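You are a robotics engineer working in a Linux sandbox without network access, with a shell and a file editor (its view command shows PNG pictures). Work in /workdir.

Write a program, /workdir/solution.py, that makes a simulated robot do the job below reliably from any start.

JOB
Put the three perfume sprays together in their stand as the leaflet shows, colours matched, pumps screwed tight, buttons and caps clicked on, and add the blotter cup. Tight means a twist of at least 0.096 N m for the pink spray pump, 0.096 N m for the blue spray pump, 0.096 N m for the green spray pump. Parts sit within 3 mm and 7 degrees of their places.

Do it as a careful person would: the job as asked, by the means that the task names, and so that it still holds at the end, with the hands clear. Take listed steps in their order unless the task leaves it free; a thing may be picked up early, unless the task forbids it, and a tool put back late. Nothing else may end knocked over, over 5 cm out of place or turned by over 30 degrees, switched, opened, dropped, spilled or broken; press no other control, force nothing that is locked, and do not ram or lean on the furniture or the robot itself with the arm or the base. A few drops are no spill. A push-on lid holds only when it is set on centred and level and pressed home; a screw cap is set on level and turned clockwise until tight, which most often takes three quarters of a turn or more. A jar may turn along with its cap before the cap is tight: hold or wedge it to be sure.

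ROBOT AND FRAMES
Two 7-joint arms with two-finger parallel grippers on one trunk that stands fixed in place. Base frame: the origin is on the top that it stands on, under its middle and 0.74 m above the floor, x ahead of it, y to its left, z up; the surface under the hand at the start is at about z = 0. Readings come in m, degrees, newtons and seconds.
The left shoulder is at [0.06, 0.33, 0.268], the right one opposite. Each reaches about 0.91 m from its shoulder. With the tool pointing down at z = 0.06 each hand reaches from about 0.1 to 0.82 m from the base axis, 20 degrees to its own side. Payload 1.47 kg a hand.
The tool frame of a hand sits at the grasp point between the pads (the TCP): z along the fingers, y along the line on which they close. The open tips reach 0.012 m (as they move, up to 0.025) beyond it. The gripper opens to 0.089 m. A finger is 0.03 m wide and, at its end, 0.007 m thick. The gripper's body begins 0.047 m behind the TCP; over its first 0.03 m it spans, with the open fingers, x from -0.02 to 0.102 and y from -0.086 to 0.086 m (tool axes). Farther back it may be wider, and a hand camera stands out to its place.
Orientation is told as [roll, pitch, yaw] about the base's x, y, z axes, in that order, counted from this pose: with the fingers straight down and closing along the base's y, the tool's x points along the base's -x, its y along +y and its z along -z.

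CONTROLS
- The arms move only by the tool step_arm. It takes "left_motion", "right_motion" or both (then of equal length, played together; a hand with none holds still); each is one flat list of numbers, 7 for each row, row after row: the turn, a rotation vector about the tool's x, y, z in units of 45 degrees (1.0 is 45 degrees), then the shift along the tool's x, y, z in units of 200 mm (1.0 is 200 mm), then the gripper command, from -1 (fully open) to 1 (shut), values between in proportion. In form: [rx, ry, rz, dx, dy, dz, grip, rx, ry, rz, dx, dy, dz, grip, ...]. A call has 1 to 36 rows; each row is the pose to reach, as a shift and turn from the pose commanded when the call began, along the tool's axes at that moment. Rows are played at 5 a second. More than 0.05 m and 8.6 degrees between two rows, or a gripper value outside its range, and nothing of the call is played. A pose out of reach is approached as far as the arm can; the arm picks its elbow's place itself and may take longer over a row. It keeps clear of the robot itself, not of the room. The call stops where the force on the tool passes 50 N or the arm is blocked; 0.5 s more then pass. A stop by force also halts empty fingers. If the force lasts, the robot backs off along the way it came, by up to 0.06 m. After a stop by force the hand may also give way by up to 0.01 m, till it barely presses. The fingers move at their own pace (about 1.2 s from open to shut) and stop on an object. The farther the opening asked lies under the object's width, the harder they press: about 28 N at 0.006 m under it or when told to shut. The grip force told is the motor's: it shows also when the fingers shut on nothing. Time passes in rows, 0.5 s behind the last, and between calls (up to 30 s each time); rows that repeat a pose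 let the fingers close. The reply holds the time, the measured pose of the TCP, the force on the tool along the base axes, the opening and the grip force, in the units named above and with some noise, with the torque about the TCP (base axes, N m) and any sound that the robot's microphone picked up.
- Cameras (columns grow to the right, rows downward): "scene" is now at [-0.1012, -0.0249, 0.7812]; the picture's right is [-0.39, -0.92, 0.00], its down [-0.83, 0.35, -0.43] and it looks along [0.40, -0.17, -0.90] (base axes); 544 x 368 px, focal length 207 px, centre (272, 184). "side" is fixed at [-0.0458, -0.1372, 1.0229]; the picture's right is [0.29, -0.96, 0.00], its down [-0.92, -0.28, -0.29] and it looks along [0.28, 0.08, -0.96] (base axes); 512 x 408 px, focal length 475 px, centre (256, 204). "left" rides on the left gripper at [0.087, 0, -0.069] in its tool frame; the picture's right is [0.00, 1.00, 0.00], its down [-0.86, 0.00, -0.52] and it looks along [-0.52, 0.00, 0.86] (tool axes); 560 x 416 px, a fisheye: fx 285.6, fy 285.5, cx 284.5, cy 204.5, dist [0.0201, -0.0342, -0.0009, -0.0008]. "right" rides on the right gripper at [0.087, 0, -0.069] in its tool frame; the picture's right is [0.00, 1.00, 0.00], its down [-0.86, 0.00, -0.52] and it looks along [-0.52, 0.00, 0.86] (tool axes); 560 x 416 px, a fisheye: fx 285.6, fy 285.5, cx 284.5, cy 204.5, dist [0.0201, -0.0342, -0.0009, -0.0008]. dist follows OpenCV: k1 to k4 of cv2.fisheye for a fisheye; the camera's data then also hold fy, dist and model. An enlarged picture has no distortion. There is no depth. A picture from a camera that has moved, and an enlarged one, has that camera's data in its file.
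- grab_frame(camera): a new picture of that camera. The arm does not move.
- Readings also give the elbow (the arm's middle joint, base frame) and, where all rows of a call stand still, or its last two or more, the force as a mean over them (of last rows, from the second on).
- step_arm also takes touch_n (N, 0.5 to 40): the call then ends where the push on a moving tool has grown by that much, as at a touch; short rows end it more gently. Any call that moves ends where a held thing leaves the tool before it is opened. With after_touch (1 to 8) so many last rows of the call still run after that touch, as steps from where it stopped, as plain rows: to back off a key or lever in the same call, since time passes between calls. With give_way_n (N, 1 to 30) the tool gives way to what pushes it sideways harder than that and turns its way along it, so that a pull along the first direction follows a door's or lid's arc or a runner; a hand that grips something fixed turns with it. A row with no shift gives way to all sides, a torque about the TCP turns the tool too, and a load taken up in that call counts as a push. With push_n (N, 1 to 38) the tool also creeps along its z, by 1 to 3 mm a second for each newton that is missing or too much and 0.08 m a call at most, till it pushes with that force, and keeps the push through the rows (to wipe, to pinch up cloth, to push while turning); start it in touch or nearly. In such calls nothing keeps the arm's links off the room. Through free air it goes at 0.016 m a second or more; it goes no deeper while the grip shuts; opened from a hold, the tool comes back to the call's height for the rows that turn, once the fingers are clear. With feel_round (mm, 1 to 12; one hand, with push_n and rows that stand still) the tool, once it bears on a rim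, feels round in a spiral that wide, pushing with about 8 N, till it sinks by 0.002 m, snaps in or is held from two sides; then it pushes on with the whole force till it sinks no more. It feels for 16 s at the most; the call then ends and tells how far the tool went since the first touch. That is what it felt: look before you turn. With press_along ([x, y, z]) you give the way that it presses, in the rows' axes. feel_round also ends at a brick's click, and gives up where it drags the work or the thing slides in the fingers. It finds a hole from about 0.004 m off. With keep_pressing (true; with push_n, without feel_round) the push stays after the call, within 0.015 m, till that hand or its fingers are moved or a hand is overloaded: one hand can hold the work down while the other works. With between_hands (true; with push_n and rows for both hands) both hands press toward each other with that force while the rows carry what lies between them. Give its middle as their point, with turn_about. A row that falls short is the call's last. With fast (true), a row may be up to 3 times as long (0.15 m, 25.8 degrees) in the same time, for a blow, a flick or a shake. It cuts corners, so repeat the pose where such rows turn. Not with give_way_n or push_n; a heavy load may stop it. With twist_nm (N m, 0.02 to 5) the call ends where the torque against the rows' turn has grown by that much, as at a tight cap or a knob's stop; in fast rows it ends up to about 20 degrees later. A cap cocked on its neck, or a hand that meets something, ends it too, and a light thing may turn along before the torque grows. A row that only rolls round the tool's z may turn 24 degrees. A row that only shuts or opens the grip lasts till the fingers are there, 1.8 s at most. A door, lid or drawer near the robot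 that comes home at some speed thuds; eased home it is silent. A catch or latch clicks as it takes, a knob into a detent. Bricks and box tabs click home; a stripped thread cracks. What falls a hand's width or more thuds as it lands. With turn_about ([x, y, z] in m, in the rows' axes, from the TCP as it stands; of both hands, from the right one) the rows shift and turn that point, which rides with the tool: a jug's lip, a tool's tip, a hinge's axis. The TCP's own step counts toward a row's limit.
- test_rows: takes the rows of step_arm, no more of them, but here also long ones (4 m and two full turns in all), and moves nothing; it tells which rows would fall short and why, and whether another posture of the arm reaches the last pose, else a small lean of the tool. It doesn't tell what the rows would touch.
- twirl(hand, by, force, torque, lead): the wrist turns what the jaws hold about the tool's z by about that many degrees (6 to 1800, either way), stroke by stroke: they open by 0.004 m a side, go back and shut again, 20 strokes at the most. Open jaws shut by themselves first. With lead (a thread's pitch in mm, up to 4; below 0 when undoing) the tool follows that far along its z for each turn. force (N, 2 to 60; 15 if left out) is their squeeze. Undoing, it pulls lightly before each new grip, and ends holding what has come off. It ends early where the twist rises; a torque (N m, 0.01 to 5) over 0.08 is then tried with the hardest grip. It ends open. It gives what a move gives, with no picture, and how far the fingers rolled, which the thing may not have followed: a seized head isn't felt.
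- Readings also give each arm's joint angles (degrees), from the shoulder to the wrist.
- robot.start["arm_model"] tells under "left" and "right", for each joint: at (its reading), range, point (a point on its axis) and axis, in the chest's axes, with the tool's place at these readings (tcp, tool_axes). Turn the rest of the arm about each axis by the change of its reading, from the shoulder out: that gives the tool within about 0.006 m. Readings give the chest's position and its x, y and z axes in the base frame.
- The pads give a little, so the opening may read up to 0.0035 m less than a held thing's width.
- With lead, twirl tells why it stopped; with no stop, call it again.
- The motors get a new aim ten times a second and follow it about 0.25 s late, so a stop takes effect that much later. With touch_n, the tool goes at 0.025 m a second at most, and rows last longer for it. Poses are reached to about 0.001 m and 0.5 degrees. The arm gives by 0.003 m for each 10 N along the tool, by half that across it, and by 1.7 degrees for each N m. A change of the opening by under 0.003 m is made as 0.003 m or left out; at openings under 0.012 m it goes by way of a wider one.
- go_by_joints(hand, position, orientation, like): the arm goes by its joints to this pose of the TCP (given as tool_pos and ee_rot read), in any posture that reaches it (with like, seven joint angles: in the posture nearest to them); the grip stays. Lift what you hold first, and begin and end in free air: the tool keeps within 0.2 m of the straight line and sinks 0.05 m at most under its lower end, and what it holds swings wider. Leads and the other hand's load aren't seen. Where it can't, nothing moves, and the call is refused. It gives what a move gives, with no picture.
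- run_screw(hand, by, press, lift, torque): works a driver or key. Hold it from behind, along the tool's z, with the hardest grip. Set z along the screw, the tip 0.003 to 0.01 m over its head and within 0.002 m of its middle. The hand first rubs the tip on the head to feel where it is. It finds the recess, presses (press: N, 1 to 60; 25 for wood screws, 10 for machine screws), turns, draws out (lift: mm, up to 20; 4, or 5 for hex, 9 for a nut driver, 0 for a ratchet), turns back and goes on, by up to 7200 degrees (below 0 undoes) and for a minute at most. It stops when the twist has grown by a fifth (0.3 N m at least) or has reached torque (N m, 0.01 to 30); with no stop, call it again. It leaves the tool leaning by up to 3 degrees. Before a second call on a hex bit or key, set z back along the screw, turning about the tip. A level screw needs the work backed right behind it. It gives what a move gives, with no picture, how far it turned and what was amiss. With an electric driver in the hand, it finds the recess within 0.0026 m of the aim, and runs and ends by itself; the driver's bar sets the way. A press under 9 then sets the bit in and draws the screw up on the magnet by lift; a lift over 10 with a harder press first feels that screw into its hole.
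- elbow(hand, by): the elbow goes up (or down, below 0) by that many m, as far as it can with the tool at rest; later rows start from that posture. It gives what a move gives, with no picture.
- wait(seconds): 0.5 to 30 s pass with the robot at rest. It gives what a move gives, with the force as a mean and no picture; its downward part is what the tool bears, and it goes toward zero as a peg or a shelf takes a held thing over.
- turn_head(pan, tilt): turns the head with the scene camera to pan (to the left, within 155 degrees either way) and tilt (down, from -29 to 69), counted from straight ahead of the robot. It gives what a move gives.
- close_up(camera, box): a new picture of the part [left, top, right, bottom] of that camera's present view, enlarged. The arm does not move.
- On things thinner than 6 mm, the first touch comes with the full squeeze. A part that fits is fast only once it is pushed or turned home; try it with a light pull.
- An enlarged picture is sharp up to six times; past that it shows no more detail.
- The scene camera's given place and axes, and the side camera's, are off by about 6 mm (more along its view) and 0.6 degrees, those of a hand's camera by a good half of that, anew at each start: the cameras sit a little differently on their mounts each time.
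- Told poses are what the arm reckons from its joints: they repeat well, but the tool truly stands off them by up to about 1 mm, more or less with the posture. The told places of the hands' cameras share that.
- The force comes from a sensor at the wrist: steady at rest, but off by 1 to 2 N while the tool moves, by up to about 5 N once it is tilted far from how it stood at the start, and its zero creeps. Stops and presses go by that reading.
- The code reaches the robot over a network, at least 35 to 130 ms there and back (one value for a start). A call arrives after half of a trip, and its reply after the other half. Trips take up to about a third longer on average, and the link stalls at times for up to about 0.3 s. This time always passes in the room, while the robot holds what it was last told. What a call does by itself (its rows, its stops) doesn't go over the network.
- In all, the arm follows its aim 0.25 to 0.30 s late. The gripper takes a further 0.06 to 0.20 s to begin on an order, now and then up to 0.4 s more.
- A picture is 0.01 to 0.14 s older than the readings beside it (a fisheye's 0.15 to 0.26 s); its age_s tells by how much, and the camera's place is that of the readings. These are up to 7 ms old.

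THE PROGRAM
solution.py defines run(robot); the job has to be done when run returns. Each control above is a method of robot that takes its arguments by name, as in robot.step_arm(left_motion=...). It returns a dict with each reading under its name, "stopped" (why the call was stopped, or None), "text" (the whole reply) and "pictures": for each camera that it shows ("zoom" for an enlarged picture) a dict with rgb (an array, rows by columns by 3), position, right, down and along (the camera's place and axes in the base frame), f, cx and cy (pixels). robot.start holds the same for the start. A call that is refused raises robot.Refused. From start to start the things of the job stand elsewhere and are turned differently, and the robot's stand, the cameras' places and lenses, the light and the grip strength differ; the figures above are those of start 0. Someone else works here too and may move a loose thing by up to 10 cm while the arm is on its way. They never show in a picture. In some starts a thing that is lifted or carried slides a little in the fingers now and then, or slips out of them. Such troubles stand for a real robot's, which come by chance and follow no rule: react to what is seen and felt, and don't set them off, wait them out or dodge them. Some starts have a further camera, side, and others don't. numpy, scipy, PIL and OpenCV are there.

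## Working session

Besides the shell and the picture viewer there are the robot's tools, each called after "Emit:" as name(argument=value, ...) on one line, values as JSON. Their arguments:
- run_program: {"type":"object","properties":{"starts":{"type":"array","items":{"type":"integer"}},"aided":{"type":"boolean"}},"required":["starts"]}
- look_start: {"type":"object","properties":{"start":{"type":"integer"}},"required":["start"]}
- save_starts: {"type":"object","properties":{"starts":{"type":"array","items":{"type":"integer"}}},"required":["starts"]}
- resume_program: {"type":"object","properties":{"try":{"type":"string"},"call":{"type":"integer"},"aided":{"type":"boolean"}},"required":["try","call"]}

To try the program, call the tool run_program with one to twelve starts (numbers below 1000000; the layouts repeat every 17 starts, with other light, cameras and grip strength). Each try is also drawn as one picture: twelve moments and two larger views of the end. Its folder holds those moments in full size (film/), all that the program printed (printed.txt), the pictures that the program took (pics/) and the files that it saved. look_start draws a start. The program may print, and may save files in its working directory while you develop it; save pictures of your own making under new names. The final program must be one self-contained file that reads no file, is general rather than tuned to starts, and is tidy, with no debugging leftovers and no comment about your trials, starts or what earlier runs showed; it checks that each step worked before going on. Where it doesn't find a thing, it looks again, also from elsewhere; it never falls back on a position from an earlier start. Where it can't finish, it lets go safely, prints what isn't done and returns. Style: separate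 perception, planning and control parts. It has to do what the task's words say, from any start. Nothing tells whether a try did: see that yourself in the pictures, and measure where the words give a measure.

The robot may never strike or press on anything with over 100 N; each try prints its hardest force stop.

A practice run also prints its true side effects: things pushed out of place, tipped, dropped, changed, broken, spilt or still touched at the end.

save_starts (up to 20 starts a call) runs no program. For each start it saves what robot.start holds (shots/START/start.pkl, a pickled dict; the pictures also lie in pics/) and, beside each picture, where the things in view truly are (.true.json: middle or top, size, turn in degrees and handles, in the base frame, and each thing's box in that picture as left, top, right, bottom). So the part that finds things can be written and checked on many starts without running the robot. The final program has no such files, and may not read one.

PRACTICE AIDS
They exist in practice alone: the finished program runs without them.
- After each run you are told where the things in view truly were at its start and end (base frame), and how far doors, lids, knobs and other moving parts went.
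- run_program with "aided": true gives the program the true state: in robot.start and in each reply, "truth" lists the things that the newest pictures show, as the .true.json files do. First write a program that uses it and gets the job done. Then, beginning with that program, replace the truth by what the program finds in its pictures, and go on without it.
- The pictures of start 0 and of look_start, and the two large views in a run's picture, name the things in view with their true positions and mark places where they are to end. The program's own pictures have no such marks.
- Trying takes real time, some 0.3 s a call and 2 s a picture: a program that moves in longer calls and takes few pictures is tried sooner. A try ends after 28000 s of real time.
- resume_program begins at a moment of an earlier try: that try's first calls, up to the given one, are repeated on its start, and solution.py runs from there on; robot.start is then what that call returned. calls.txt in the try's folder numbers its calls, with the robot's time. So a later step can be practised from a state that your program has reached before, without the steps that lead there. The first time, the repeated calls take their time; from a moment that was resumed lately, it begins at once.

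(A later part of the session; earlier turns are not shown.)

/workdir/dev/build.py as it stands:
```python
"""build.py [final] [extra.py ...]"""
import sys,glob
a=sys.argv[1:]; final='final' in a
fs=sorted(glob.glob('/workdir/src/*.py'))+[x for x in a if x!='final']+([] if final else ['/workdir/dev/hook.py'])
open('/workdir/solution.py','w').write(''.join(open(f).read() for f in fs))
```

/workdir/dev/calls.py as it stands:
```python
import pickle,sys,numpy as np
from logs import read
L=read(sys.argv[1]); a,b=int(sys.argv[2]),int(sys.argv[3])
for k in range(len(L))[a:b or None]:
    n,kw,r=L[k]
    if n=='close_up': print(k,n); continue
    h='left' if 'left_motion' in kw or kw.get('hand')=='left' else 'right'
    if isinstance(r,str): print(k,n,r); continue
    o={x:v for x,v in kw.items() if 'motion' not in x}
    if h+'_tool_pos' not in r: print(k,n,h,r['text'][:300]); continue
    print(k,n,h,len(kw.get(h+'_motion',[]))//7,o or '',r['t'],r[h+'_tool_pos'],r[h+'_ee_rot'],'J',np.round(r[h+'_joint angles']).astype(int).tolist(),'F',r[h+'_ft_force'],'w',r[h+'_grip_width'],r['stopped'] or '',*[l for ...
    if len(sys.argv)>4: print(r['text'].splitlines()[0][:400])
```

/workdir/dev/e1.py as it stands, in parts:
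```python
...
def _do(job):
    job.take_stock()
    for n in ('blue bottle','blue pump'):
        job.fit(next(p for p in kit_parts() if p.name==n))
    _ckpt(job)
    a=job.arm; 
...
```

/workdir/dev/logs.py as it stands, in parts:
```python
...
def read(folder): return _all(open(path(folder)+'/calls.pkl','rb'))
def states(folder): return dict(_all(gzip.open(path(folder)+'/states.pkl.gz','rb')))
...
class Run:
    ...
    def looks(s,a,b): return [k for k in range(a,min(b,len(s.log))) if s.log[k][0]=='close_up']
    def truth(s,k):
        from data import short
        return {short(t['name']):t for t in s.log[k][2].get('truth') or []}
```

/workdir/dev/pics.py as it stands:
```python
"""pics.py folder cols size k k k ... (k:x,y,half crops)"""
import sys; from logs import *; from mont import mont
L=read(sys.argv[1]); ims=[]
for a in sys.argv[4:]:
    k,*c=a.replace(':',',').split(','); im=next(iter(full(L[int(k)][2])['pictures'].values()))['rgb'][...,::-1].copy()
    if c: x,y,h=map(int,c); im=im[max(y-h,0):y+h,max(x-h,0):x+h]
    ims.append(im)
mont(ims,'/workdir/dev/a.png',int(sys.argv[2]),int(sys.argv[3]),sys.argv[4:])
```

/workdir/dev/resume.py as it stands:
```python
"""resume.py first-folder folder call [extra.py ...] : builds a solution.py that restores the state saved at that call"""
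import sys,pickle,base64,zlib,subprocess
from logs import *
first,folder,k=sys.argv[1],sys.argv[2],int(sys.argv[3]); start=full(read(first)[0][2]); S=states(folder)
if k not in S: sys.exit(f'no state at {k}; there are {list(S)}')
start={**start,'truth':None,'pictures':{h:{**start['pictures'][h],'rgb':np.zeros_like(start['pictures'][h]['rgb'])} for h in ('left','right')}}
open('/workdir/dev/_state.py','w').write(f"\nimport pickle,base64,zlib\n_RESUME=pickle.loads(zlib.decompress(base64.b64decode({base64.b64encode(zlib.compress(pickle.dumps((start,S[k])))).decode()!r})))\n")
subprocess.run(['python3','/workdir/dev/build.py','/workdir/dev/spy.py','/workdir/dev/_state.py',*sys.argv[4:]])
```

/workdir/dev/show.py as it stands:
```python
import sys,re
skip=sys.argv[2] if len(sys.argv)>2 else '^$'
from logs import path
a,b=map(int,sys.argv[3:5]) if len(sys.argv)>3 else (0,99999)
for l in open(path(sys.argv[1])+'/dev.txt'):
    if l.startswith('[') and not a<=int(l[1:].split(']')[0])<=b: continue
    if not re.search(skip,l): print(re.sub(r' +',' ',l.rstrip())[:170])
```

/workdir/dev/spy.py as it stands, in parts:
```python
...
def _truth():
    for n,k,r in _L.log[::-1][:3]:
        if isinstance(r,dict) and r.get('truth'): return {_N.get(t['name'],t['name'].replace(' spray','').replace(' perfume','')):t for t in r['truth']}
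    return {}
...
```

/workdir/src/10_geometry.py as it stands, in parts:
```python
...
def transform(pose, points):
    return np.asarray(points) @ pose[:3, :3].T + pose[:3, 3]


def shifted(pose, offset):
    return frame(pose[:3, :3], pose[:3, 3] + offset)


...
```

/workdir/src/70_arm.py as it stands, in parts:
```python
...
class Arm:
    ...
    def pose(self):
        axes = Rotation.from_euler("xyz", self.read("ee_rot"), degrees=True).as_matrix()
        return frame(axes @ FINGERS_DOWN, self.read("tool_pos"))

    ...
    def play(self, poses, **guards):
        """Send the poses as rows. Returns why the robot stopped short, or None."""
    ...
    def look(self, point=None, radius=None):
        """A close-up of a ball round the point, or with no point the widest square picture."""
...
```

```bash
cd /workdir && export PYTHONPATH=dev:$PYTHONPATH; python3 dev/show.py 042_start24 'meas|hold|feel|AIM|insp' 300 700 | cut -c1-170; for s in 28 29 34; do echo == $s; grep -E "Trouble|VETO|UNWIND|REFOUND|Stopped|real s|CHANGED" runs/042_start$s/dev.txt | cut -c1-140; done
```

```text
[311] PLAN pink pump left 4.9 lean-90 w3 u-32 v5 to[0.456 0.275 0.012] | c1.0 tilt15 cam-34 o9 e1 l1 | c0.0 tilt0 cam-0 o17 e1 l1 t None
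[332] PLAN pink pump right 4.3 lean-30 w24 u-6 v3 to[ 0.325 -0.002 0.07 ] | c1.6 tilt60 cam-0 o38 e1 l1 | c1.2 tilt30 cam30 o38 e1 l1 t 380.0
[366] VISIT pink pump right c0.2 tilt0 cam45 o38 e1 l1
[378] twirl False t: 513.2
[379] twirl True t: 536.1
[382] PLAN blue pump left 0.7 lean-90 w24 u0 v10 to[0.456 0.275 0.012] | c0.5 tilt0 cam155 o38 e1 l1 | c0.2 tilt0 cam-0 o38 e1 l1 t None
[404] Trouble: the part slipped out of the left hand.
[454] REFOUND blue pump [0.336 0.132 0.018] [ 0.74 -0.5 -0.45] ([0.337, 0.132, 0.018], 118)
[454] PLAN blue pump left 2.6 lean120 w24 u-0 v3 to[0.45 0.281 0.012] | c0.7 tilt14 cam-41 o38 e1 l1 | c0.7 tilt30 cam-90 o38 e1 l1 t None
[483] PLAN blue pump right 4.8 lean-30 w24 u-6 v3 to[ 0.325 -0.064 0.07 ] | c2.2 tilt60 cam90 o38 e1 l1 | c1.2 tilt30 cam30 o38 e1 l1 t 765.2
[516] Trouble: the blue pump is not seen on its seat.
[517] VISIT blue pump right c0.2 tilt0 cam30 o38 e1 l1
[521] VISIT blue pump right c0.3 tilt0 cam75 o38 e1 l1
[568] REFOUND blue pump [ 0.371 -0.005 0.012] [ 0.3 -0.95 0. ] ([0.371, -0.005, 0.012], 90)
[568] Trouble: no safe way to do the next step was found.
[569] UNWIND right t: 925.1
[613] REFOUND blue pump [ 0.371 -0.005 0.012] [ 0.3 -0.95 0. ] ([0.371, -0.005, 0.012], 90)
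[613] Trouble: no safe way to do the next step was found.
[614] UNWIND right t: 1027.0
[658] REFOUND blue pump [ 0.371 -0.005 0.012] [ 0.3 -0.95 0. ] ([0.371, -0.005, 0.012], 90)
[658] Stopped: no safe way to do the next step was found.
[663] Not done: blue pump, green pump, pink button, blue button, green button, pink cap, blue cap, green cap, cup
[663] real s 1333 cpu 412 MB 731 {'step_arm': 494, 'test_rows': 75, 'close_up': 180, 'go_by_joints': 51, 'twirl': 79}
== 28
[267]   hold w24.1 CHANGED [-0.0,0.0,-2.5] 0.0 truth-belief [0.9,0.1,1.3] tilt 0 vs 0
[360]   VETO [True, False] row 22: the arm is stretched; short by 0.021 m and 2.0 degrees; anothe
[360]   UNWIND left left hand would fall short: row 22, 23, 24, 25 (row 22: the arm is stretched; short by 0.021 m and 2.0 degrees; another 
[364]   VETO [True, False] row 19: the arm is stretched; short by 0.01 m and 1.0 degrees; another
[369] Trouble: the left arm fell short of a pose (no stop was told).
[393]   VETO [False, True] row 33: the arm would meet the other arm; short by 0.037 m and 0.0 deg
[393]   UNWIND left left hand would fall short: row 33 (row 33: the arm would meet the other arm; short by 0.037 m and 0.0 degrees; another 
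[399]   VETO [False, True] row 33: the arm would meet the other arm; short by 0.04 m and 0.0 degr
[401]   VETO [False, True] row 33: the arm would meet the other arm; short by 0.02 m and 0.0 degr
[401]   UNWIND left left hand would fall short: row 33 (row 33: the arm would meet the other arm; short by 0.02 m and 0.0 degrees; another p
[403]   VETO [False, True] row 33: the arm is stretched; short by 0.011 m and 0.0 degrees; anothe
[403]   UNWIND left left hand would fall short: row 33 (row 33: the arm is stretched; short by 0.011 m and 0.0 degrees; another posture of t
[774]   VETO [True, False] row 21: the arm is stretched; short by 0.043 m and 6.0 degrees; anothe
[774]   UNWIND left left hand would fall short: row 21 (row 21: the arm is stretched; short by 0.043 m and 6.0 degrees; another posture of t
[778]   VETO [True, False] row 19: the arm is stretched; short by 0.011 m and 2.0 degrees; anothe
[820] real s 1491 cpu 200 MB 721 {'step_arm': 690, 'test_rows': 104, 'close_up': 207, 'go_by_joints': 29, 'twirl': 221}
== 29
[337]   VETO [True, False] row 25: the arm is stretched; short by 0.039 m and 2.0 degrees; anothe
[337]   UNWIND left left hand would fall short: row 25 (row 25: the arm is stretched; short by 0.039 m and 2.0 degrees; another posture of t
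[342]   VETO [False, True] row 16: the arm is stretched; short by 0.032 m and 0.0 degrees; anothe
[371]   VETO [False, True] row 33: the arm would meet the other arm; short by 0.031 m and 0.0 deg
[371]   UNWIND right right hand would fall short: row 33 (row 33: the arm would meet the other arm; short by 0.031 m and 0.0 degrees; anothe
[376]   VETO [False, True] row 33: the arm would meet the other arm; short by 0.025 m and 0.0 deg
[499]   VETO [False, True] row 33: the arm would meet the robot's body; short by 0.016 m and 0.0 
[499]   UNWIND left left hand would fall short: row 33 (row 33: the arm would meet the robot's body; short by 0.016 m and 0.0 degrees; anoth
[505]   VETO [False, True] row 33: the arm would meet the robot's body; short by 0.017 m and 0.0 
[532]   VETO [True] row 2: the arm would meet the other arm; short by 0.186 m and 0.0 degr
[532]   UNWIND left left hand would fall short: row 2, 3, 4, 5, 6, 7, 8, 9 (row 2: the arm would meet the other arm; short by 0.186 m and 0.
[534] Trouble: the left arm fell short of a pose (no stop was told).
[873]   hold w34.0 CHANGED [-0.0,-0.0,-4.9] 0.0 truth-belief [0.5,-0.3,-4.8] tilt 0 vs 1
[887] real s 1595 cpu 220 MB 736 {'step_arm': 756, 'test_rows': 92, 'close_up': 213, 'go_by_joints': 21, 'twirl': 242}
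== 34
[268]   hold w23.9 CHANGED [-0.0,0.0,-1.5] 0.0 truth-belief [0.8,-0.6,1.2] tilt 0 vs 0
[384]   hold w23.6 CHANGED [-0.0,0.0,1.6] 0.0 truth-belief [0.7,-0.8,-0.8] tilt 86 vs 90
[393] Trouble: the blue pump is 4 mm and 0 degrees off where it was.
[442]   VETO [False, True] row 33: the arm is stretched; short by 0.022 m and 0.0 degrees; anothe
[442]   UNWIND left left hand would fall short: row 33 (row 33: the arm is stretched; short by 0.022 m and 0.0 degrees; another posture of t
[447]   VETO [False, True] row 33: the arm is stretched; short by 0.025 m and 0.0 degrees; anothe
[449]   VETO [False, True] row 31: the arm is stretched; short by 0.017 m and 10.0 degrees; anoth
[449]   UNWIND left left hand would fall short: row 31, 33, 34 (row 31: the arm is stretched; short by 0.017 m and 10.0 degrees; another pos
[454] Trouble: the left arm fell short of a pose (no stop was told).
[657] Trouble: the green button is not seen on its seat.
[662] REFOUND green button [ 0.263 -0.07   0.092] [0. 0. 1.] ([0.263, -0.07, 0.092], 1)
[791] Trouble: the part slipped out of the left hand.
[840] REFOUND green cap [ 0.371 -0.006  0.014] [-0.  0. -1.] ([0.376, 0.002, 0.02], 172)
[973] real s 1810 cpu 312 MB 734 {'step_arm': 807, 'test_rows': 146, 'go_by_joints': 38, 'close_up': 225, 'twirl': 232}
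```

```bash
cd /workdir && export PYTHONPATH=dev:$PYTHONPATH; python3 dev/show.py 042_start24 'xxx' 484 520; python3 dev/calls.py 042_start24 504 517 | cut -c1-170; python3 - <<'E'
from logs import *
R=Run('042_start24'); print(R.looks(495,521))
for k in range(500,517):
    t=R.truth(k).get('blue pump')
    if t: print(k,t['centre'],t.get('tilt'))
E
```

```text
[495] meas blue pump a0.98/184 [-1.3,0.4,0.1]
[497] meas blue pump a0.98/185 [-1.1,0.4,0.1]
[499] meas blue pump a0.85/188 [-0.9,0.4,0.1]
[501] hold w23.5 truth-belief [0.9,0.2,-0.1] tilt 90 vs 90
[503] hold w23.5 truth-belief [0.5,0.7,-0.0] tilt 90 vs 90
[507] meas stand a1.00/124 [-0.8,-0.1,-0.0]
[509] meas stand a0.99/107 [-0.7,-0.1,-0.0]
[510] hold w23.5 truth-belief [0.2,-0.4,0.2] tilt 0 vs 0
[510] AIM error [-0.4,-0.5]
[513] feel True short by [0.6,0.2,0.6] F [-0.1 0.1 1.9]
[516] Trouble: the blue pump is not seen on its seat.
[517] VISIT blue pump right c0.2 tilt0 cam30 o38 e1 l1
504 test_rows right every row is in reach
505 step_arm right 20  805.8 [0.3291, 0.0704, 0.1571] [-31.8, -10.1, -122.2] J [28, 20, 18, 107, 24, 73, -21] F [0.3, -0.3, 0.1] w 0.0235 
506 step_arm right 9  808.2 [0.3391, -0.0561, 0.1774] [-0.3, -30.2, -149.6] J [31, 13, 11, 110, 4, 88, 11] F [0.0, 0.2, -0.2] w 0.0235 
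507 close_up
508 step_arm right 3  809.7 [0.3394, -0.0562, 0.137] [0.1, -29.7, -150.3] J [31, 15, 11, 113, 3, 81, 11] F [-0.1, -0.1, -0.2] w 0.0235 
509 close_up
510 close_up
511 step_arm right 3  811.5 [0.3396, -0.0561, 0.1327] [-0.3, -30.0, -149.6] J [31, 16, 11, 113, 3, 81, 11] F [-0.1, -0.3, -0.5] w 0.0235 
512 step_arm right 3  812.8 [0.3385, -0.0559, 0.1327] [0.2, -30.4, -150.3] J [31, 16, 11, 113, 3, 81, 11] F [-0.1, -0.1, -0.2] w 0.0235 
513 step_arm right 16 {'touch_n': 3.0} 816.5 [0.3394, -0.0558, 0.0921] [-0.3, -30.1, -149.6] J [31, 20, 11, 115, 3, 75, 11] F [0.0, 0.1, 0.1] w 0.0199 stopped in row 16 (
514 step_arm right 2  818.2 [0.3393, -0.0558, 0.0921] [-0.3, -30.1, -149.6] J [31, 20, 11, 115, 3, 75, 11] F [-0.2, 0.1, 0.0] w 0.0379 
515 step_arm right 7  820.3 [0.3649, -0.0409, 0.1446] [-0.3, -30.1, -149.6] J [31, 20, 11, 105, 2, 85, 11] F [-0.1, 0.1, -0.1] w 0.0379 
516 close_up
[495, 497, 499, 501, 503, 507, 509, 510, 516]
500 [0.451, 0.285, 0.012] 90
501 [0.451, 0.285, 0.012] 90
502 [0.452, 0.284, 0.072] 90
503 [0.452, 0.284, 0.072] 90
504 [0.452, 0.284, 0.072] 90
505 [0.312, 0.074, 0.132] 36
506 [0.324, -0.065, 0.152] 1
507 [0.324, -0.065, 0.152] 1
508 [0.325, -0.064, 0.112] 0
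509 [0.325, -0.064, 0.112] 0
510 [0.325, -0.064, 0.112] 0
511 [0.324, -0.065, 0.107] 1
512 [0.323, -0.064, 0.107] 1
513 [0.346, -0.052, 0.107] 35
514 [0.371, -0.005, 0.012] 90
515 [0.371, -0.005, 0.012] 90
516 [0.371, -0.005, 0.012] 90
```

```bash
cd /workdir && export PYTHONPATH=dev:$PYTHONPATH; python3 dev/pics.py 042_start24 4 400 503 507 509 510; python3 - <<'E'
from logs import *
R=Run('042_start24')
for k in (512,513): print(R.log[k][2]['text'][:620].replace('\n',' | '))
print(R.truth(512)['blue pump'], R.truth(512)['blue bottle'])
E
```

```text
t: 812.8 | left_tool_pos: [0.3295, 0.6515, 0.3602] | left_ee_rot: [-0.2, 0.0, -130.0] | left_ft_force: [0.6, 0.0, 1.6] | left_mean force: [0.35, 0.08, 1.44] | left_wrist_torque: [0.0, 0.07, 0.02] | left_grip_width: 0.0377 | left_grasp_force: 0.1 | left_joint angles: [20.4, -24.0, -56.0, 106.3, -19.9, 87.8, 17.6] | left_elbow: [-0.0109, 0.4029, 0.548] | right_tool_pos: [0.3385, -0.0559, 0.1327] | right_ee_rot: [0.2, -30.4, -150.3] | right_ft_force: [-0.1, -0.1, -0.2] | right_mean force: [-0.02, -0.16, -0.28] | right_wrist_torque: [0.02, -0.09, 0.02] | right_grip_width: 0.0235 | right_grasp_force: 28.0 | right_joint angles: [30.8, 16.1, 11.2, 112.7
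t: 816.5 | left_tool_pos: [0.3295, 0.6515, 0.3602] | left_ee_rot: [-0.2, 0.0, -130.0] | left_ft_force: [0.4, 0.1, 1.5] | left_mean force: [0.27, 0.13, 1.45] | left_wrist_torque: [-0.03, 0.06, 0.01] | left_grip_width: 0.0377 | left_grasp_force: 0.1 | left_joint angles: [20.4, -24.0, -56.0, 106.3, -19.9, 87.8, 17.6] | left_elbow: [-0.0109, 0.4029, 0.548] | right_tool_pos: [0.3394, -0.0558, 0.0921] | right_ee_rot: [-0.3, -30.1, -149.6] | right_ft_force: [0.0, 0.1, 0.1] | right_mean force: [-0.02, -0.17, 1.9] | right_wrist_torque: [0.01, -0.09, 0.02] | right_grip_width: 0.0199 | right_grasp_force: 25.0 | right_joint angles: [30.9, 19.7, 11.1, 114.9, 
{'name': 'blue spray pump', 'centre': [0.323, -0.064, 0.107], 'size': [0.024, 0.024, 0.063], 'yaw': 22.0, 'tilt': 1, 'foot_top_z': [0.076, 0.139]} {'name': 'blue perfume bottle', 'centre': [0.325, -0.064, 0.043], 'size': [0.036, 0.024, 0.061], 'yaw': 90.0, 'tilt': 0, 'foot_top_z': [0.012, 0.073]}
```

View /workdir/dev/a.png

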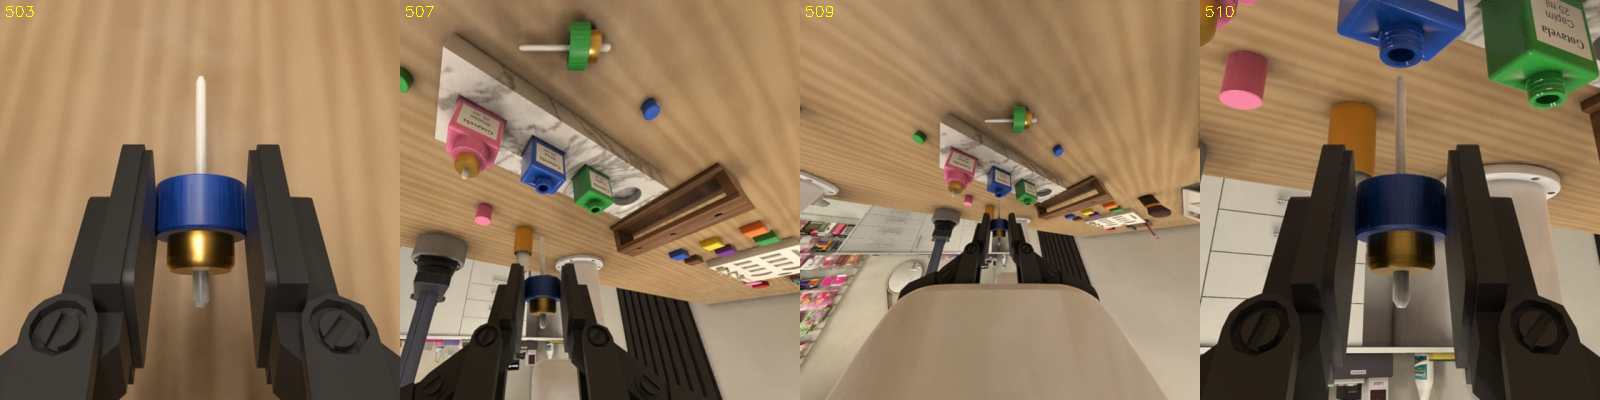

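```bash
cd /workdir && export PYTHONPATH=dev:$PYTHONPATH; python3 -c "
from logs import *
print(list(states('042_start24'))); L=read('042_start24')
for k in (511,512,513): print(np.array(L[k][1]['right_motion']).reshape(-1,7)[[0,-1]].round(4))"
cat > dev/e17.py <<'E'

def experiment(job):
    a=job.crew.arms['right']; a.aim=a.pose; a.asked_opening=0.0; s=a.aim
    for k in range(1,22):
        r=a.play([shifted(s,-0.002*k*Z)]*2); t=_truth()['blue pump']
        print(k,r,a.pose[:3,3].round(4),a.force,a.opening,t['centre'],t.get('tilt'),t['foot_top_z'])
        if k in(2,4,8,14): a.look(transform(a.pose,0.03*Z),0.04)
E
python3 dev/resume.py 042_start24 042_start24 483 dev/e17.py
```

```text
[227, 259, 286, 311, 332, 366, 382, 405, 483, 517, 571, 616]
[[-8.00e-04 -5.60e-03 -3.30e-03  1.08e-02 -1.10e-03  2.09e-02  1.00e+00]
 [-8.00e-04 -5.60e-03 -3.30e-03  1.08e-02 -1.10e-03  2.09e-02  1.00e+00]]
[[-0.0011 -0.0011  0.0038 -0.0011 -0.0013  0.0012  1.    ]
 [-0.0011 -0.0011  0.0038 -0.0011 -0.0013  0.0012  1.    ]]
[[ 0.000e+00  2.000e-04 -2.000e-04  7.400e-03  0.000e+00  1.270e-02
   1.000e+00]
 [ 5.000e-04  3.300e-03 -2.900e-03  1.040e-01  2.000e-04  1.772e-01
   1.000e+00]]
```

Emit:
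resume_program(try="042_start24", call=512, aided=true)

```text
start 24: the program ran to its end; ended at 836 s after 25 calls; force stops 0; side effects: sp pump blue is still touched; picture: runs/043_start24/film.png
truly, at the start (base frame, m): marble perfume stand middle [0.325, -0.095, 0.014], turned -90.0 degrees; pink perfume bottle middle [0.363, 0.089, 0.031], turned -7.0 degrees; blue perfume bottle middle [0.481, 0.133, 0.031], turned 143.0 degrees; green perfume bottle middle [0.408, -0.186, 0.031], turned 47.0 degrees; blotter cup middle [0.143, -0.128, 0.042], turned -88.0 degrees; pink spray pump middle [0.172, -0.331, 0.012], turned 147.0 degrees; pink spray button middle [0.368, 0.146, 0.007], turned -115.0 degrees; pink spray cap middle [0.175, -0.043, 0.014], turned -84.0 degrees; blue spray pump middle [0.245, -0.103, 0.012], turned -25.0 degrees; blue spray button middle [0.401, -0.132, 0.007], turned 96.0 degrees; blue spray cap middle [0.282, 0.194, 0.014], turned 175.0 degrees; green spray pump middle [0.396, -0.04, 0.012], turned -59.0 degrees; green spray button middle [0.313, 0.061, 0.007], turned -57.0 degrees; green spray cap middle [0.464, 0.031, 0.014], turned -176.0 degrees; pump holder middle [0.32, -0.29, 0.025], turned -90.0 degrees; perfume spray leaflet middle [0.614, -0.128, 0.133], turned -90.0 degrees
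truly, at the end (base frame, m): marble perfume stand middle [0.325, -0.095, 0.014], turned -90.0 degrees; pink perfume bottle middle [0.325, -0.002, 0.043], turned -88.0 degrees; blue perfume bottle middle [0.326, -0.063, 0.043], turned 90.0 degrees; green perfume bottle middle [0.325, -0.126, 0.043], turned 90.0 degrees; blotter cup middle [0.143, -0.128, 0.042], turned -88.0 degrees; pink spray pump middle [0.325, -0.002, 0.062], turned 31.0 degrees; pink spray button middle [0.368, 0.146, 0.007], turned -115.0 degrees; pink spray cap middle [0.175, -0.043, 0.014], turned -84.0 degrees; blue spray pump middle [0.327, -0.063, 0.068], turned 63.0 degrees; blue spray button middle [0.401, -0.132, 0.007], turned 96.0 degrees; blue spray cap middle [0.282, 0.194, 0.014], turned 175.0 degrees; green spray pump middle [0.396, -0.04, 0.012], turned -59.0 degrees; green spray button middle [0.313, 0.061, 0.007], turned -57.0 degrees; green spray cap middle [0.464, 0.031, 0.014], turned -176.0 degrees; pump holder middle [0.32, -0.29, 0.025], turned -90.0 degrees; perfume spray leaflet middle [0.614, -0.128, 0.133], turned -90.0 degrees
```

```bash
cd /workdir && cat runs/043_start24/dev.txt | cut -c1-150
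```

```text
[1] 1 None [ 0.3386 -0.056   0.1304] [ 0.  -0.1 -0.2] 0.0235 [0.323, -0.064, 0.105] 1 [0.074, 0.137]
[2] 2 None [ 0.3385 -0.056   0.1284] [ 0.1 -0.2 -0.2] 0.0235 [0.323, -0.064, 0.103] 1 [0.072, 0.135]
[4] 3 None [ 0.3384 -0.0559  0.1261] [-0.3  0.  -0.1] 0.0235 [0.323, -0.064, 0.101] 1 [0.069, 0.133]
[5] 4 None [ 0.3385 -0.0559  0.1251] [-0.1 -0.1 -0.4] 0.0235 [0.323, -0.064, 0.1] 1 [0.068, 0.132]
[7] 5 None [ 0.3387 -0.0555  0.123 ] [ 0.  -0.2  0.1] 0.0235 [0.324, -0.064, 0.098] 1 [0.066, 0.129]
[8] 6 None [ 0.3385 -0.0558  0.1208] [-0.1  0.  -0.2] 0.0235 [0.324, -0.064, 0.096] 1 [0.064, 0.127]
[9] 7 None [ 0.3386 -0.0559  0.1188] [-0.1 -0.2 -0.3] 0.0235 [0.324, -0.064, 0.094] 1 [0.062, 0.125]
[10] 8 None [ 0.3386 -0.0558  0.1167] [-0.1  0.1 -0.5] 0.0235 [0.324, -0.064, 0.092] 1 [0.06, 0.123]
[12] 9 None [ 0.3387 -0.0557  0.1147] [ 0.  -0.1 -0.4] 0.0235 [0.323, -0.064, 0.09] 1 [0.058, 0.121]
[13] 10 None [ 0.3387 -0.0559  0.1128] [ 0.   0.  -0.3] 0.0235 [0.323, -0.064, 0.088] 1 [0.056, 0.119]
[14] 11 None [ 0.3386 -0.0559  0.1106] [-0.1  0.2 -0.5] 0.0235 [0.323, -0.064, 0.086] 1 [0.054, 0.117]
[15] 12 None [ 0.3385 -0.0558  0.1086] [-0.2 -0.1  0. ] 0.0228 [0.326, -0.064, 0.068] 1 [0.036, 0.1]
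[16] 13 None [ 0.339  -0.0556  0.1085] [-0.8 -0.9  4.6] 0.0163 [0.326, -0.063, 0.068] 0 [0.036, 0.099]
[17] 14 None [ 0.3393 -0.0553  0.1085] [-1.8 -1.1  6.9] 0.0163 [0.326, -0.063, 0.068] 1 [0.036, 0.099]
[19] 15 None [ 0.3395 -0.0553  0.1084] [-2.7 -1.5 11.6] 0.0163 [0.326, -0.063, 0.068] 1 [0.036, 0.099]
[20] 16 None [ 0.3401 -0.055   0.1083] [-2.7 -2.9 16.9] 0.0163 [0.326, -0.063, 0.068] 1 [0.036, 0.1]
[21] 17 None [ 0.3403 -0.0548  0.1083] [-3.6 -3.8 22. ] 0.0163 [0.326, -0.063, 0.068] 1 [0.036, 0.1]
[22] 18 None [ 0.3409 -0.0547  0.1084] [-4.5 -5.3 27.3] 0.0163 [0.327, -0.063, 0.068] 2 [0.036, 0.1]
[23] 19 None [ 0.3419 -0.0546  0.1083] [-4.2 -5.7 31.7] 0.0163 [0.327, -0.063, 0.068] 3 [0.036, 0.1]
[24] 20 None [ 0.3423 -0.0545  0.1078] [-4.4 -6.2 35.5] 0.0163 [0.328, -0.063, 0.068] 3 [0.035, 0.1]
[25] 21 None [ 0.3428 -0.0542  0.1053] [-3.  -5.4 33.6] 0.0168 [0.327, -0.063, 0.068] 3 [0.036, 0.1]
[25] real s 27 cpu 1 MB 228 {'step_arm': 23, 'close_up': 3}
```

```bash
cd /workdir && cat src/35_fit.py
```

```text
# ----------------------------------------------------------------------------
# Perception: fitting models to pictures
# ----------------------------------------------------------------------------

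def hidden(view, points, thing, skip=None, paint=None, margin=0.0012):
    """Which points the thing covers in this view, or backs with the same paint."""
    eye, local = transform(inverse(thing.pose), view.eye), transform(inverse(thing.pose), points)
    lengths = np.linalg.norm(local - eye, axis=1)
    rays = (local - eye) / lengths[:, None]
    covered = np.zeros(len(points), bool)
    for solid in thing.solids:
        nearest = rays @ (solid.centre - eye)
        close = np.linalg.norm(eye + nearest[:, None] * rays - solid.centre, axis=1) < solid.radius + margin
        if solid is skip or not close.any():
            continue
        steps = nearest[close, None] + np.linspace(-1, 1, int(np.clip(solid.radius / 0.0012, 8, 48))) * solid.radius
        if paint is None or solid.paint != paint:
            steps = np.minimum(steps, lengths[close, None] - margin)
        steps = np.maximum(steps, 0.03)
        covered[close] |= solid.distance(eye + steps[..., None] * rays[close, None]).min(axis=1) < margin
    return covered


def visible_outline(view, thing, others):
    """For each painted solid: its paint, and the outline points and normals that the view can show."""
    blockers = [other for other in others + view.blockers if other.name != thing.name]
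    for solid in thing.solids:
        if solid.paint is None:
            continue
        points, normals = outline_samples(view, thing.pose, solid, 160 if solid.radius > 0.05 else 70)
        points = transform(thing.pose, points)
        margin = 0.0006 + 2 * np.linalg.norm(view.eye - thing.centre) / view.f
        keep = view.shows(points, 5) & ~hidden(view, points, thing, solid, solid.paint, margin)
        for other in blockers:
            if keep.any():
                keep[keep] = ~hidden(view, points[keep], other, None, solid.paint, margin)
        if keep.any():
            yield solid.paint, points[keep], normals[keep]


def edge_gaps(view, paint, points, normals, reach):
    """How far (m) the seen edge lies outside each point, how clear it is, and the way that it is measured."""
    depth = view.depth(points)
    scale = depth / view.f
    pixels = view.project(points)
    offsets, clarity = view.find_edges(pixels, normals, paint, np.clip(reach / np.median(scale), 2.5, 70))
    across = np.column_stack([normals, -((pixels - view.middle) * normals).sum(axis=1) / view.f])
    return offsets * scale, clarity, across @ view.camera[:3, :3].T, scale


def contrast(view, paint, points, normals, shifts, width):
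    """For each shift of an outline: how much more of the paint lies inside it than outside, summed."""
    pixels = view.project(points + shifts[:, None])
    across = normals * max(width * view.f / np.median(view.depth(points)), 1.5)
    return (view.sample(view.score(paint), pixels - across) - view.sample(view.score(paint), pixels + across)).sum(axis=1)


def slide_to_outline(thing, views, others, reach):
    """The thing shifted over the table, in coarse steps, to where its outline suits the views best."""
    shifts = lattice(reach, 0.003)
    merits = sum(contrast(view, paint, points, normals, shifts, 0.003)
                 for view in views for paint, points, normals in visible_outline(view, thing, others))
    return thing.at(shifted(thing.pose, shifts[np.argmax(merits - np.linalg.norm(shifts, axis=1))]))


def robust_step(slopes, gaps, weights, spreads, leeway, moved=0):
    """The change that best closes the gaps. Gaps far beyond their spreads count for little."""
    step = np.zeros(len(leeway))
    for _ in range(5):
        weighted = slopes.T * weights / (1 + ((gaps - slopes @ step) / spreads) ** 2)
        step = np.linalg.solve(weighted @ slopes + np.diag(leeway ** -2), weighted @ gaps - moved / leeway ** 2)
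    return step


def nudged(pose, step, pivot):
    """The pose turned by step[3:] about the pivot and shifted by step[:3]."""
    return frame(Rotation.from_rotvec(step[3:]).as_matrix(), pivot + step[:3]) @ shifted(pose, -pivot)


class Fit(collections.namedtuple("Fit", "pose agreement samples misfit")):
    def support(self):
        """The agreement, marked down where little of the outline is in view."""
        return self.agreement * ramp(self.samples, 0, 20)


def fit_thing(thing, views, others, shift, spin, reach, axes=np.eye(3)):
    """Move the model till its outline lies on the pictures' edges.

    shift (m) and spin (degrees) tell how far its place may be off, along and about the
    axes. The agreement is the share of the visible outline that has an edge close by;
    the misfit is the outline's mean distance from the edges, counted up to a millimetre.
    """
    leeway = np.concatenate([np.broadcast_to(shift, 3), np.radians(np.broadcast_to(spin, 3))]) + 1e-7
    pose, moved, agreeing = thing.pose, np.zeros(6), []
    for search in [max(reach * 0.55 ** k, 0.0015) for k in range(int(np.log(reach / 0.001) / 0.6) + 3)]:
        pivot = transform(pose, thing.solids[0].centre)
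        slopes, gaps, weights, spreads, agreeing = [], [], [], [], []
        for view in views:
            for paint, points, normals in visible_outline(view, thing.at(pose), others):
                gap, clarity, across, scale = edge_gaps(view, paint, points, normals, search)
                slopes.append(np.hstack([across @ axes, np.cross(points - pivot, across) @ axes]))
                gaps.append(gap)
                weights.append(ramp(clarity, 0.15, 0.5) / (0.0002 + 0.7 * scale) ** 2)
                spreads.append(np.maximum(0.35 * search, 0.7 * scale))
                agreeing.append((clarity > 0.2) * ramp(np.abs(gap) / (0.0003 + (0.8 + 0.002 * view.f) * scale), 1.6, 0.4))
        if not gaps:
            return Fit(pose, 0.0, 0, 0.001)
        step = robust_step(*map(np.concatenate, (slopes, gaps, weights, spreads)), leeway, moved)
        moved += step
        pose = nudged(pose, (step.reshape(2, 3) @ axes.T).ravel(), pivot)
    agreeing = np.concatenate(agreeing)
    return Fit(pose, agreeing.mean(), len(agreeing), np.minimum(np.abs(np.concatenate(gaps)), 0.001).mean())


def fit_slab(slab, views, others, shift):
    return fit_thing(slab, views, others, (shift, shift, 0), (0, 0, np.degrees(shift / 0.1)), 1.2 * shift)


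def fit_part(part, views, others, shift, spin):
    """Fit a part that rests on something level: it may have slid and, unless it is round from above, turned."""
    turnable = part.kind == "bottle" or abs(part.axis[2]) < 0.9
    return fit_thing(part, views, others, (shift, shift, 0), (0, 0, spin * turnable), 1.2 * shift)


def fit_across(part, view, others, shift):
    """Fit a part to one view by shifting it across the line of sight alone."""
    return fit_thing(part, [view], others, (shift, shift, 0), 0, 1.2 * shift, axes_along(part.centre - view.eye))


def fit_in_hand(part, view, others, way, knocked):
    """The held part's pose: as it was or, if the view shows it plainly, slid along the way. A knock may also have turned it."""
    def slide(pose, direction, reach):
        return fit_thing(part.at(pose), [view], others, (0, 0, reach), 0, reach, axes_along(direction))

    pads, pivot = view.tool[:3, :3], transform(part.pose, part.solids[0].centre)
    still = slide(part.pose, np.cross(pads[:, 1], pivot - view.eye), 0.002)
    if gap_between(still.pose, part.pose)[0] > 0.0009:
        still = fit_thing(part, [view], others, 0, 0, 0.001)
    if still.agreement > 0.85:
        return part.pose
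    way = unit(way - pads[:, 1] * (way @ pads[:, 1]))
    slid = max((slide(shifted(part.pose, far * way), way, 0.003) for far in (0, 0.005, -0.005, 0.01)), key=Fit.support)
    options = [(still.support() + 0.15, part.pose), (slid.support(), slid.pose)]
    for angle in (0, 15, -15) if knocked else ():
        guess = part.at(nudged(slid.pose, np.append(np.zeros(3), np.radians(angle) * pads[:, 1]), pivot))
        turned = fit_thing(guess, [view], others, (0.003, 0, 0.003), (0, 8, 0), 0.005, pads)
        options.append((turned.support() - 0.25, turned.pose))
    return max(options, key=lambda option: option[0])[1]


# Straight pieces of a finger's outline: two ends and the outward side, as (x, out from the pad, z from the tip).
FINGER_EDGES = np.array([
    [(0.016, 0.003, -0.00252), (0.016, 0.006, -0.00252), (0, 0, 1)],
    [(0.016, 0.00689, -0.005), (0.016, 0.00689, -0.015), (0, 1, 0)],
    [(0.00787, 0.0139, -0.016), (0.00787, 0.0139, -0.029), (0, 1, 0)],
    [(0.011, -0.0002, -0.00169), (-0.011, -0.0002, -0.00169), (0, -1, 0)],
    [(-0.01405, -0.0002, -0.005), (-0.01405, -0.0002, -0.033), (0, -1, 0)],
])


def finger_outline(view):
    """Points on both fingers' outlines, with their normals in the picture."""
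    share = np.linspace(0, 1, 8)[:, None, None]
    start, end, outward = FINGER_EDGES.transpose(1, 0, 2)
    line = start + share * (end - start) + (0, view.opening / 2, fingertip(view.opening))
    points, ahead, beside = (transform(view.tool, np.vstack([p.reshape(-1, 3), p.reshape(-1, 3) * (1, -1, 1)]))
                             for p in (line, line + 0.1 * (end - start), line + 0.001 * outward))
    pixels = view.project(points)
    normals = unit((view.project(ahead) - pixels) @ [[0, -1], [1, 0]])
    return points, normals * np.sign(((view.project(beside) - pixels) * normals).sum(axis=1))[:, None]


def fit_mount(views, mount):
    """The camera's true place on the gripper, from pictures of its own fingers, and how well they agree."""
    leeway = np.array([0.005] * 3 + [np.radians(0.4)] * 3)
    shifts, merits = lattice(0.015, 0.0015, 3), 0
    for view in views:
        view.set_mount(mount)
        merits = merits + contrast(view, "black", *finger_outline(view), -shifts @ view.tool[:3, :3].T, 0.0012)
    moved = np.append(shifts[np.argmax(merits)], np.zeros(3))
    mount = shifted(mount, moved[:3])
    for search in (0.002, 0.002, 0.001, 0.0007, 0.0005):
        slopes, gaps, clear = [], [], []
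        for view in views:
            view.set_mount(mount)
            points, normals = finger_outline(view)
            gap, clarity, across, _ = edge_gaps(view, "black", points, normals, search)
            slopes.append(-np.hstack([across @ view.tool[:3, :3], np.cross(points - view.eye, across) @ view.tool[:3, :3]]))
            gaps.append(gap)
            clear.append((clarity > 0.3) & view.shows(points, 5))
        slopes, gaps, clear = map(np.concatenate, (slopes, gaps, clear))
        step = robust_step(slopes, gaps, clear / 0.0001 ** 2, 0.25 * search, leeway, moved)
        moved += step
        mount = nudged(mount, step, mount[:3, 3])
    return mount, np.mean(clear & (np.abs(gaps) < 0.00015))


def refine_mount(views, mount, things, others):
    """The mount, turned about the fingertips so that one hand's views of the things agree best."""
    pivot = 0.012 * Z
    slopes, gaps, weights = [], [], []
    for view, (k, thing) in itertools.product(views, enumerate(things)):
        for paint, points, normals in visible_outline(view, thing, others) if view.shows(thing.centre) else []:
            gap, clarity, across, scale = edge_gaps(view, paint, points, normals, 0.003)
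            slope = np.zeros((len(points), len(things) + 1, 3))
            slope[:, k] = across
            slope[:, -1] = -np.cross(points - transform(view.tool, pivot), across) @ view.tool[:3, :3]
            slopes.append(slope.reshape(len(points), -1))
            gaps.append(gap)
            weights.append(ramp(clarity, 0.15, 0.5) / (0.002 + 2 * scale) ** 2)
    if not gaps:
        return mount
    leeway = np.array([0.003, 0.003, 0.0005] * len(things) + [np.radians(0.4)] * 3)
    step = robust_step(*map(np.concatenate, (slopes, gaps, weights)), 0.001, leeway)
    return nudged(mount, np.append(np.zeros(3), step[-3:]), pivot)
```

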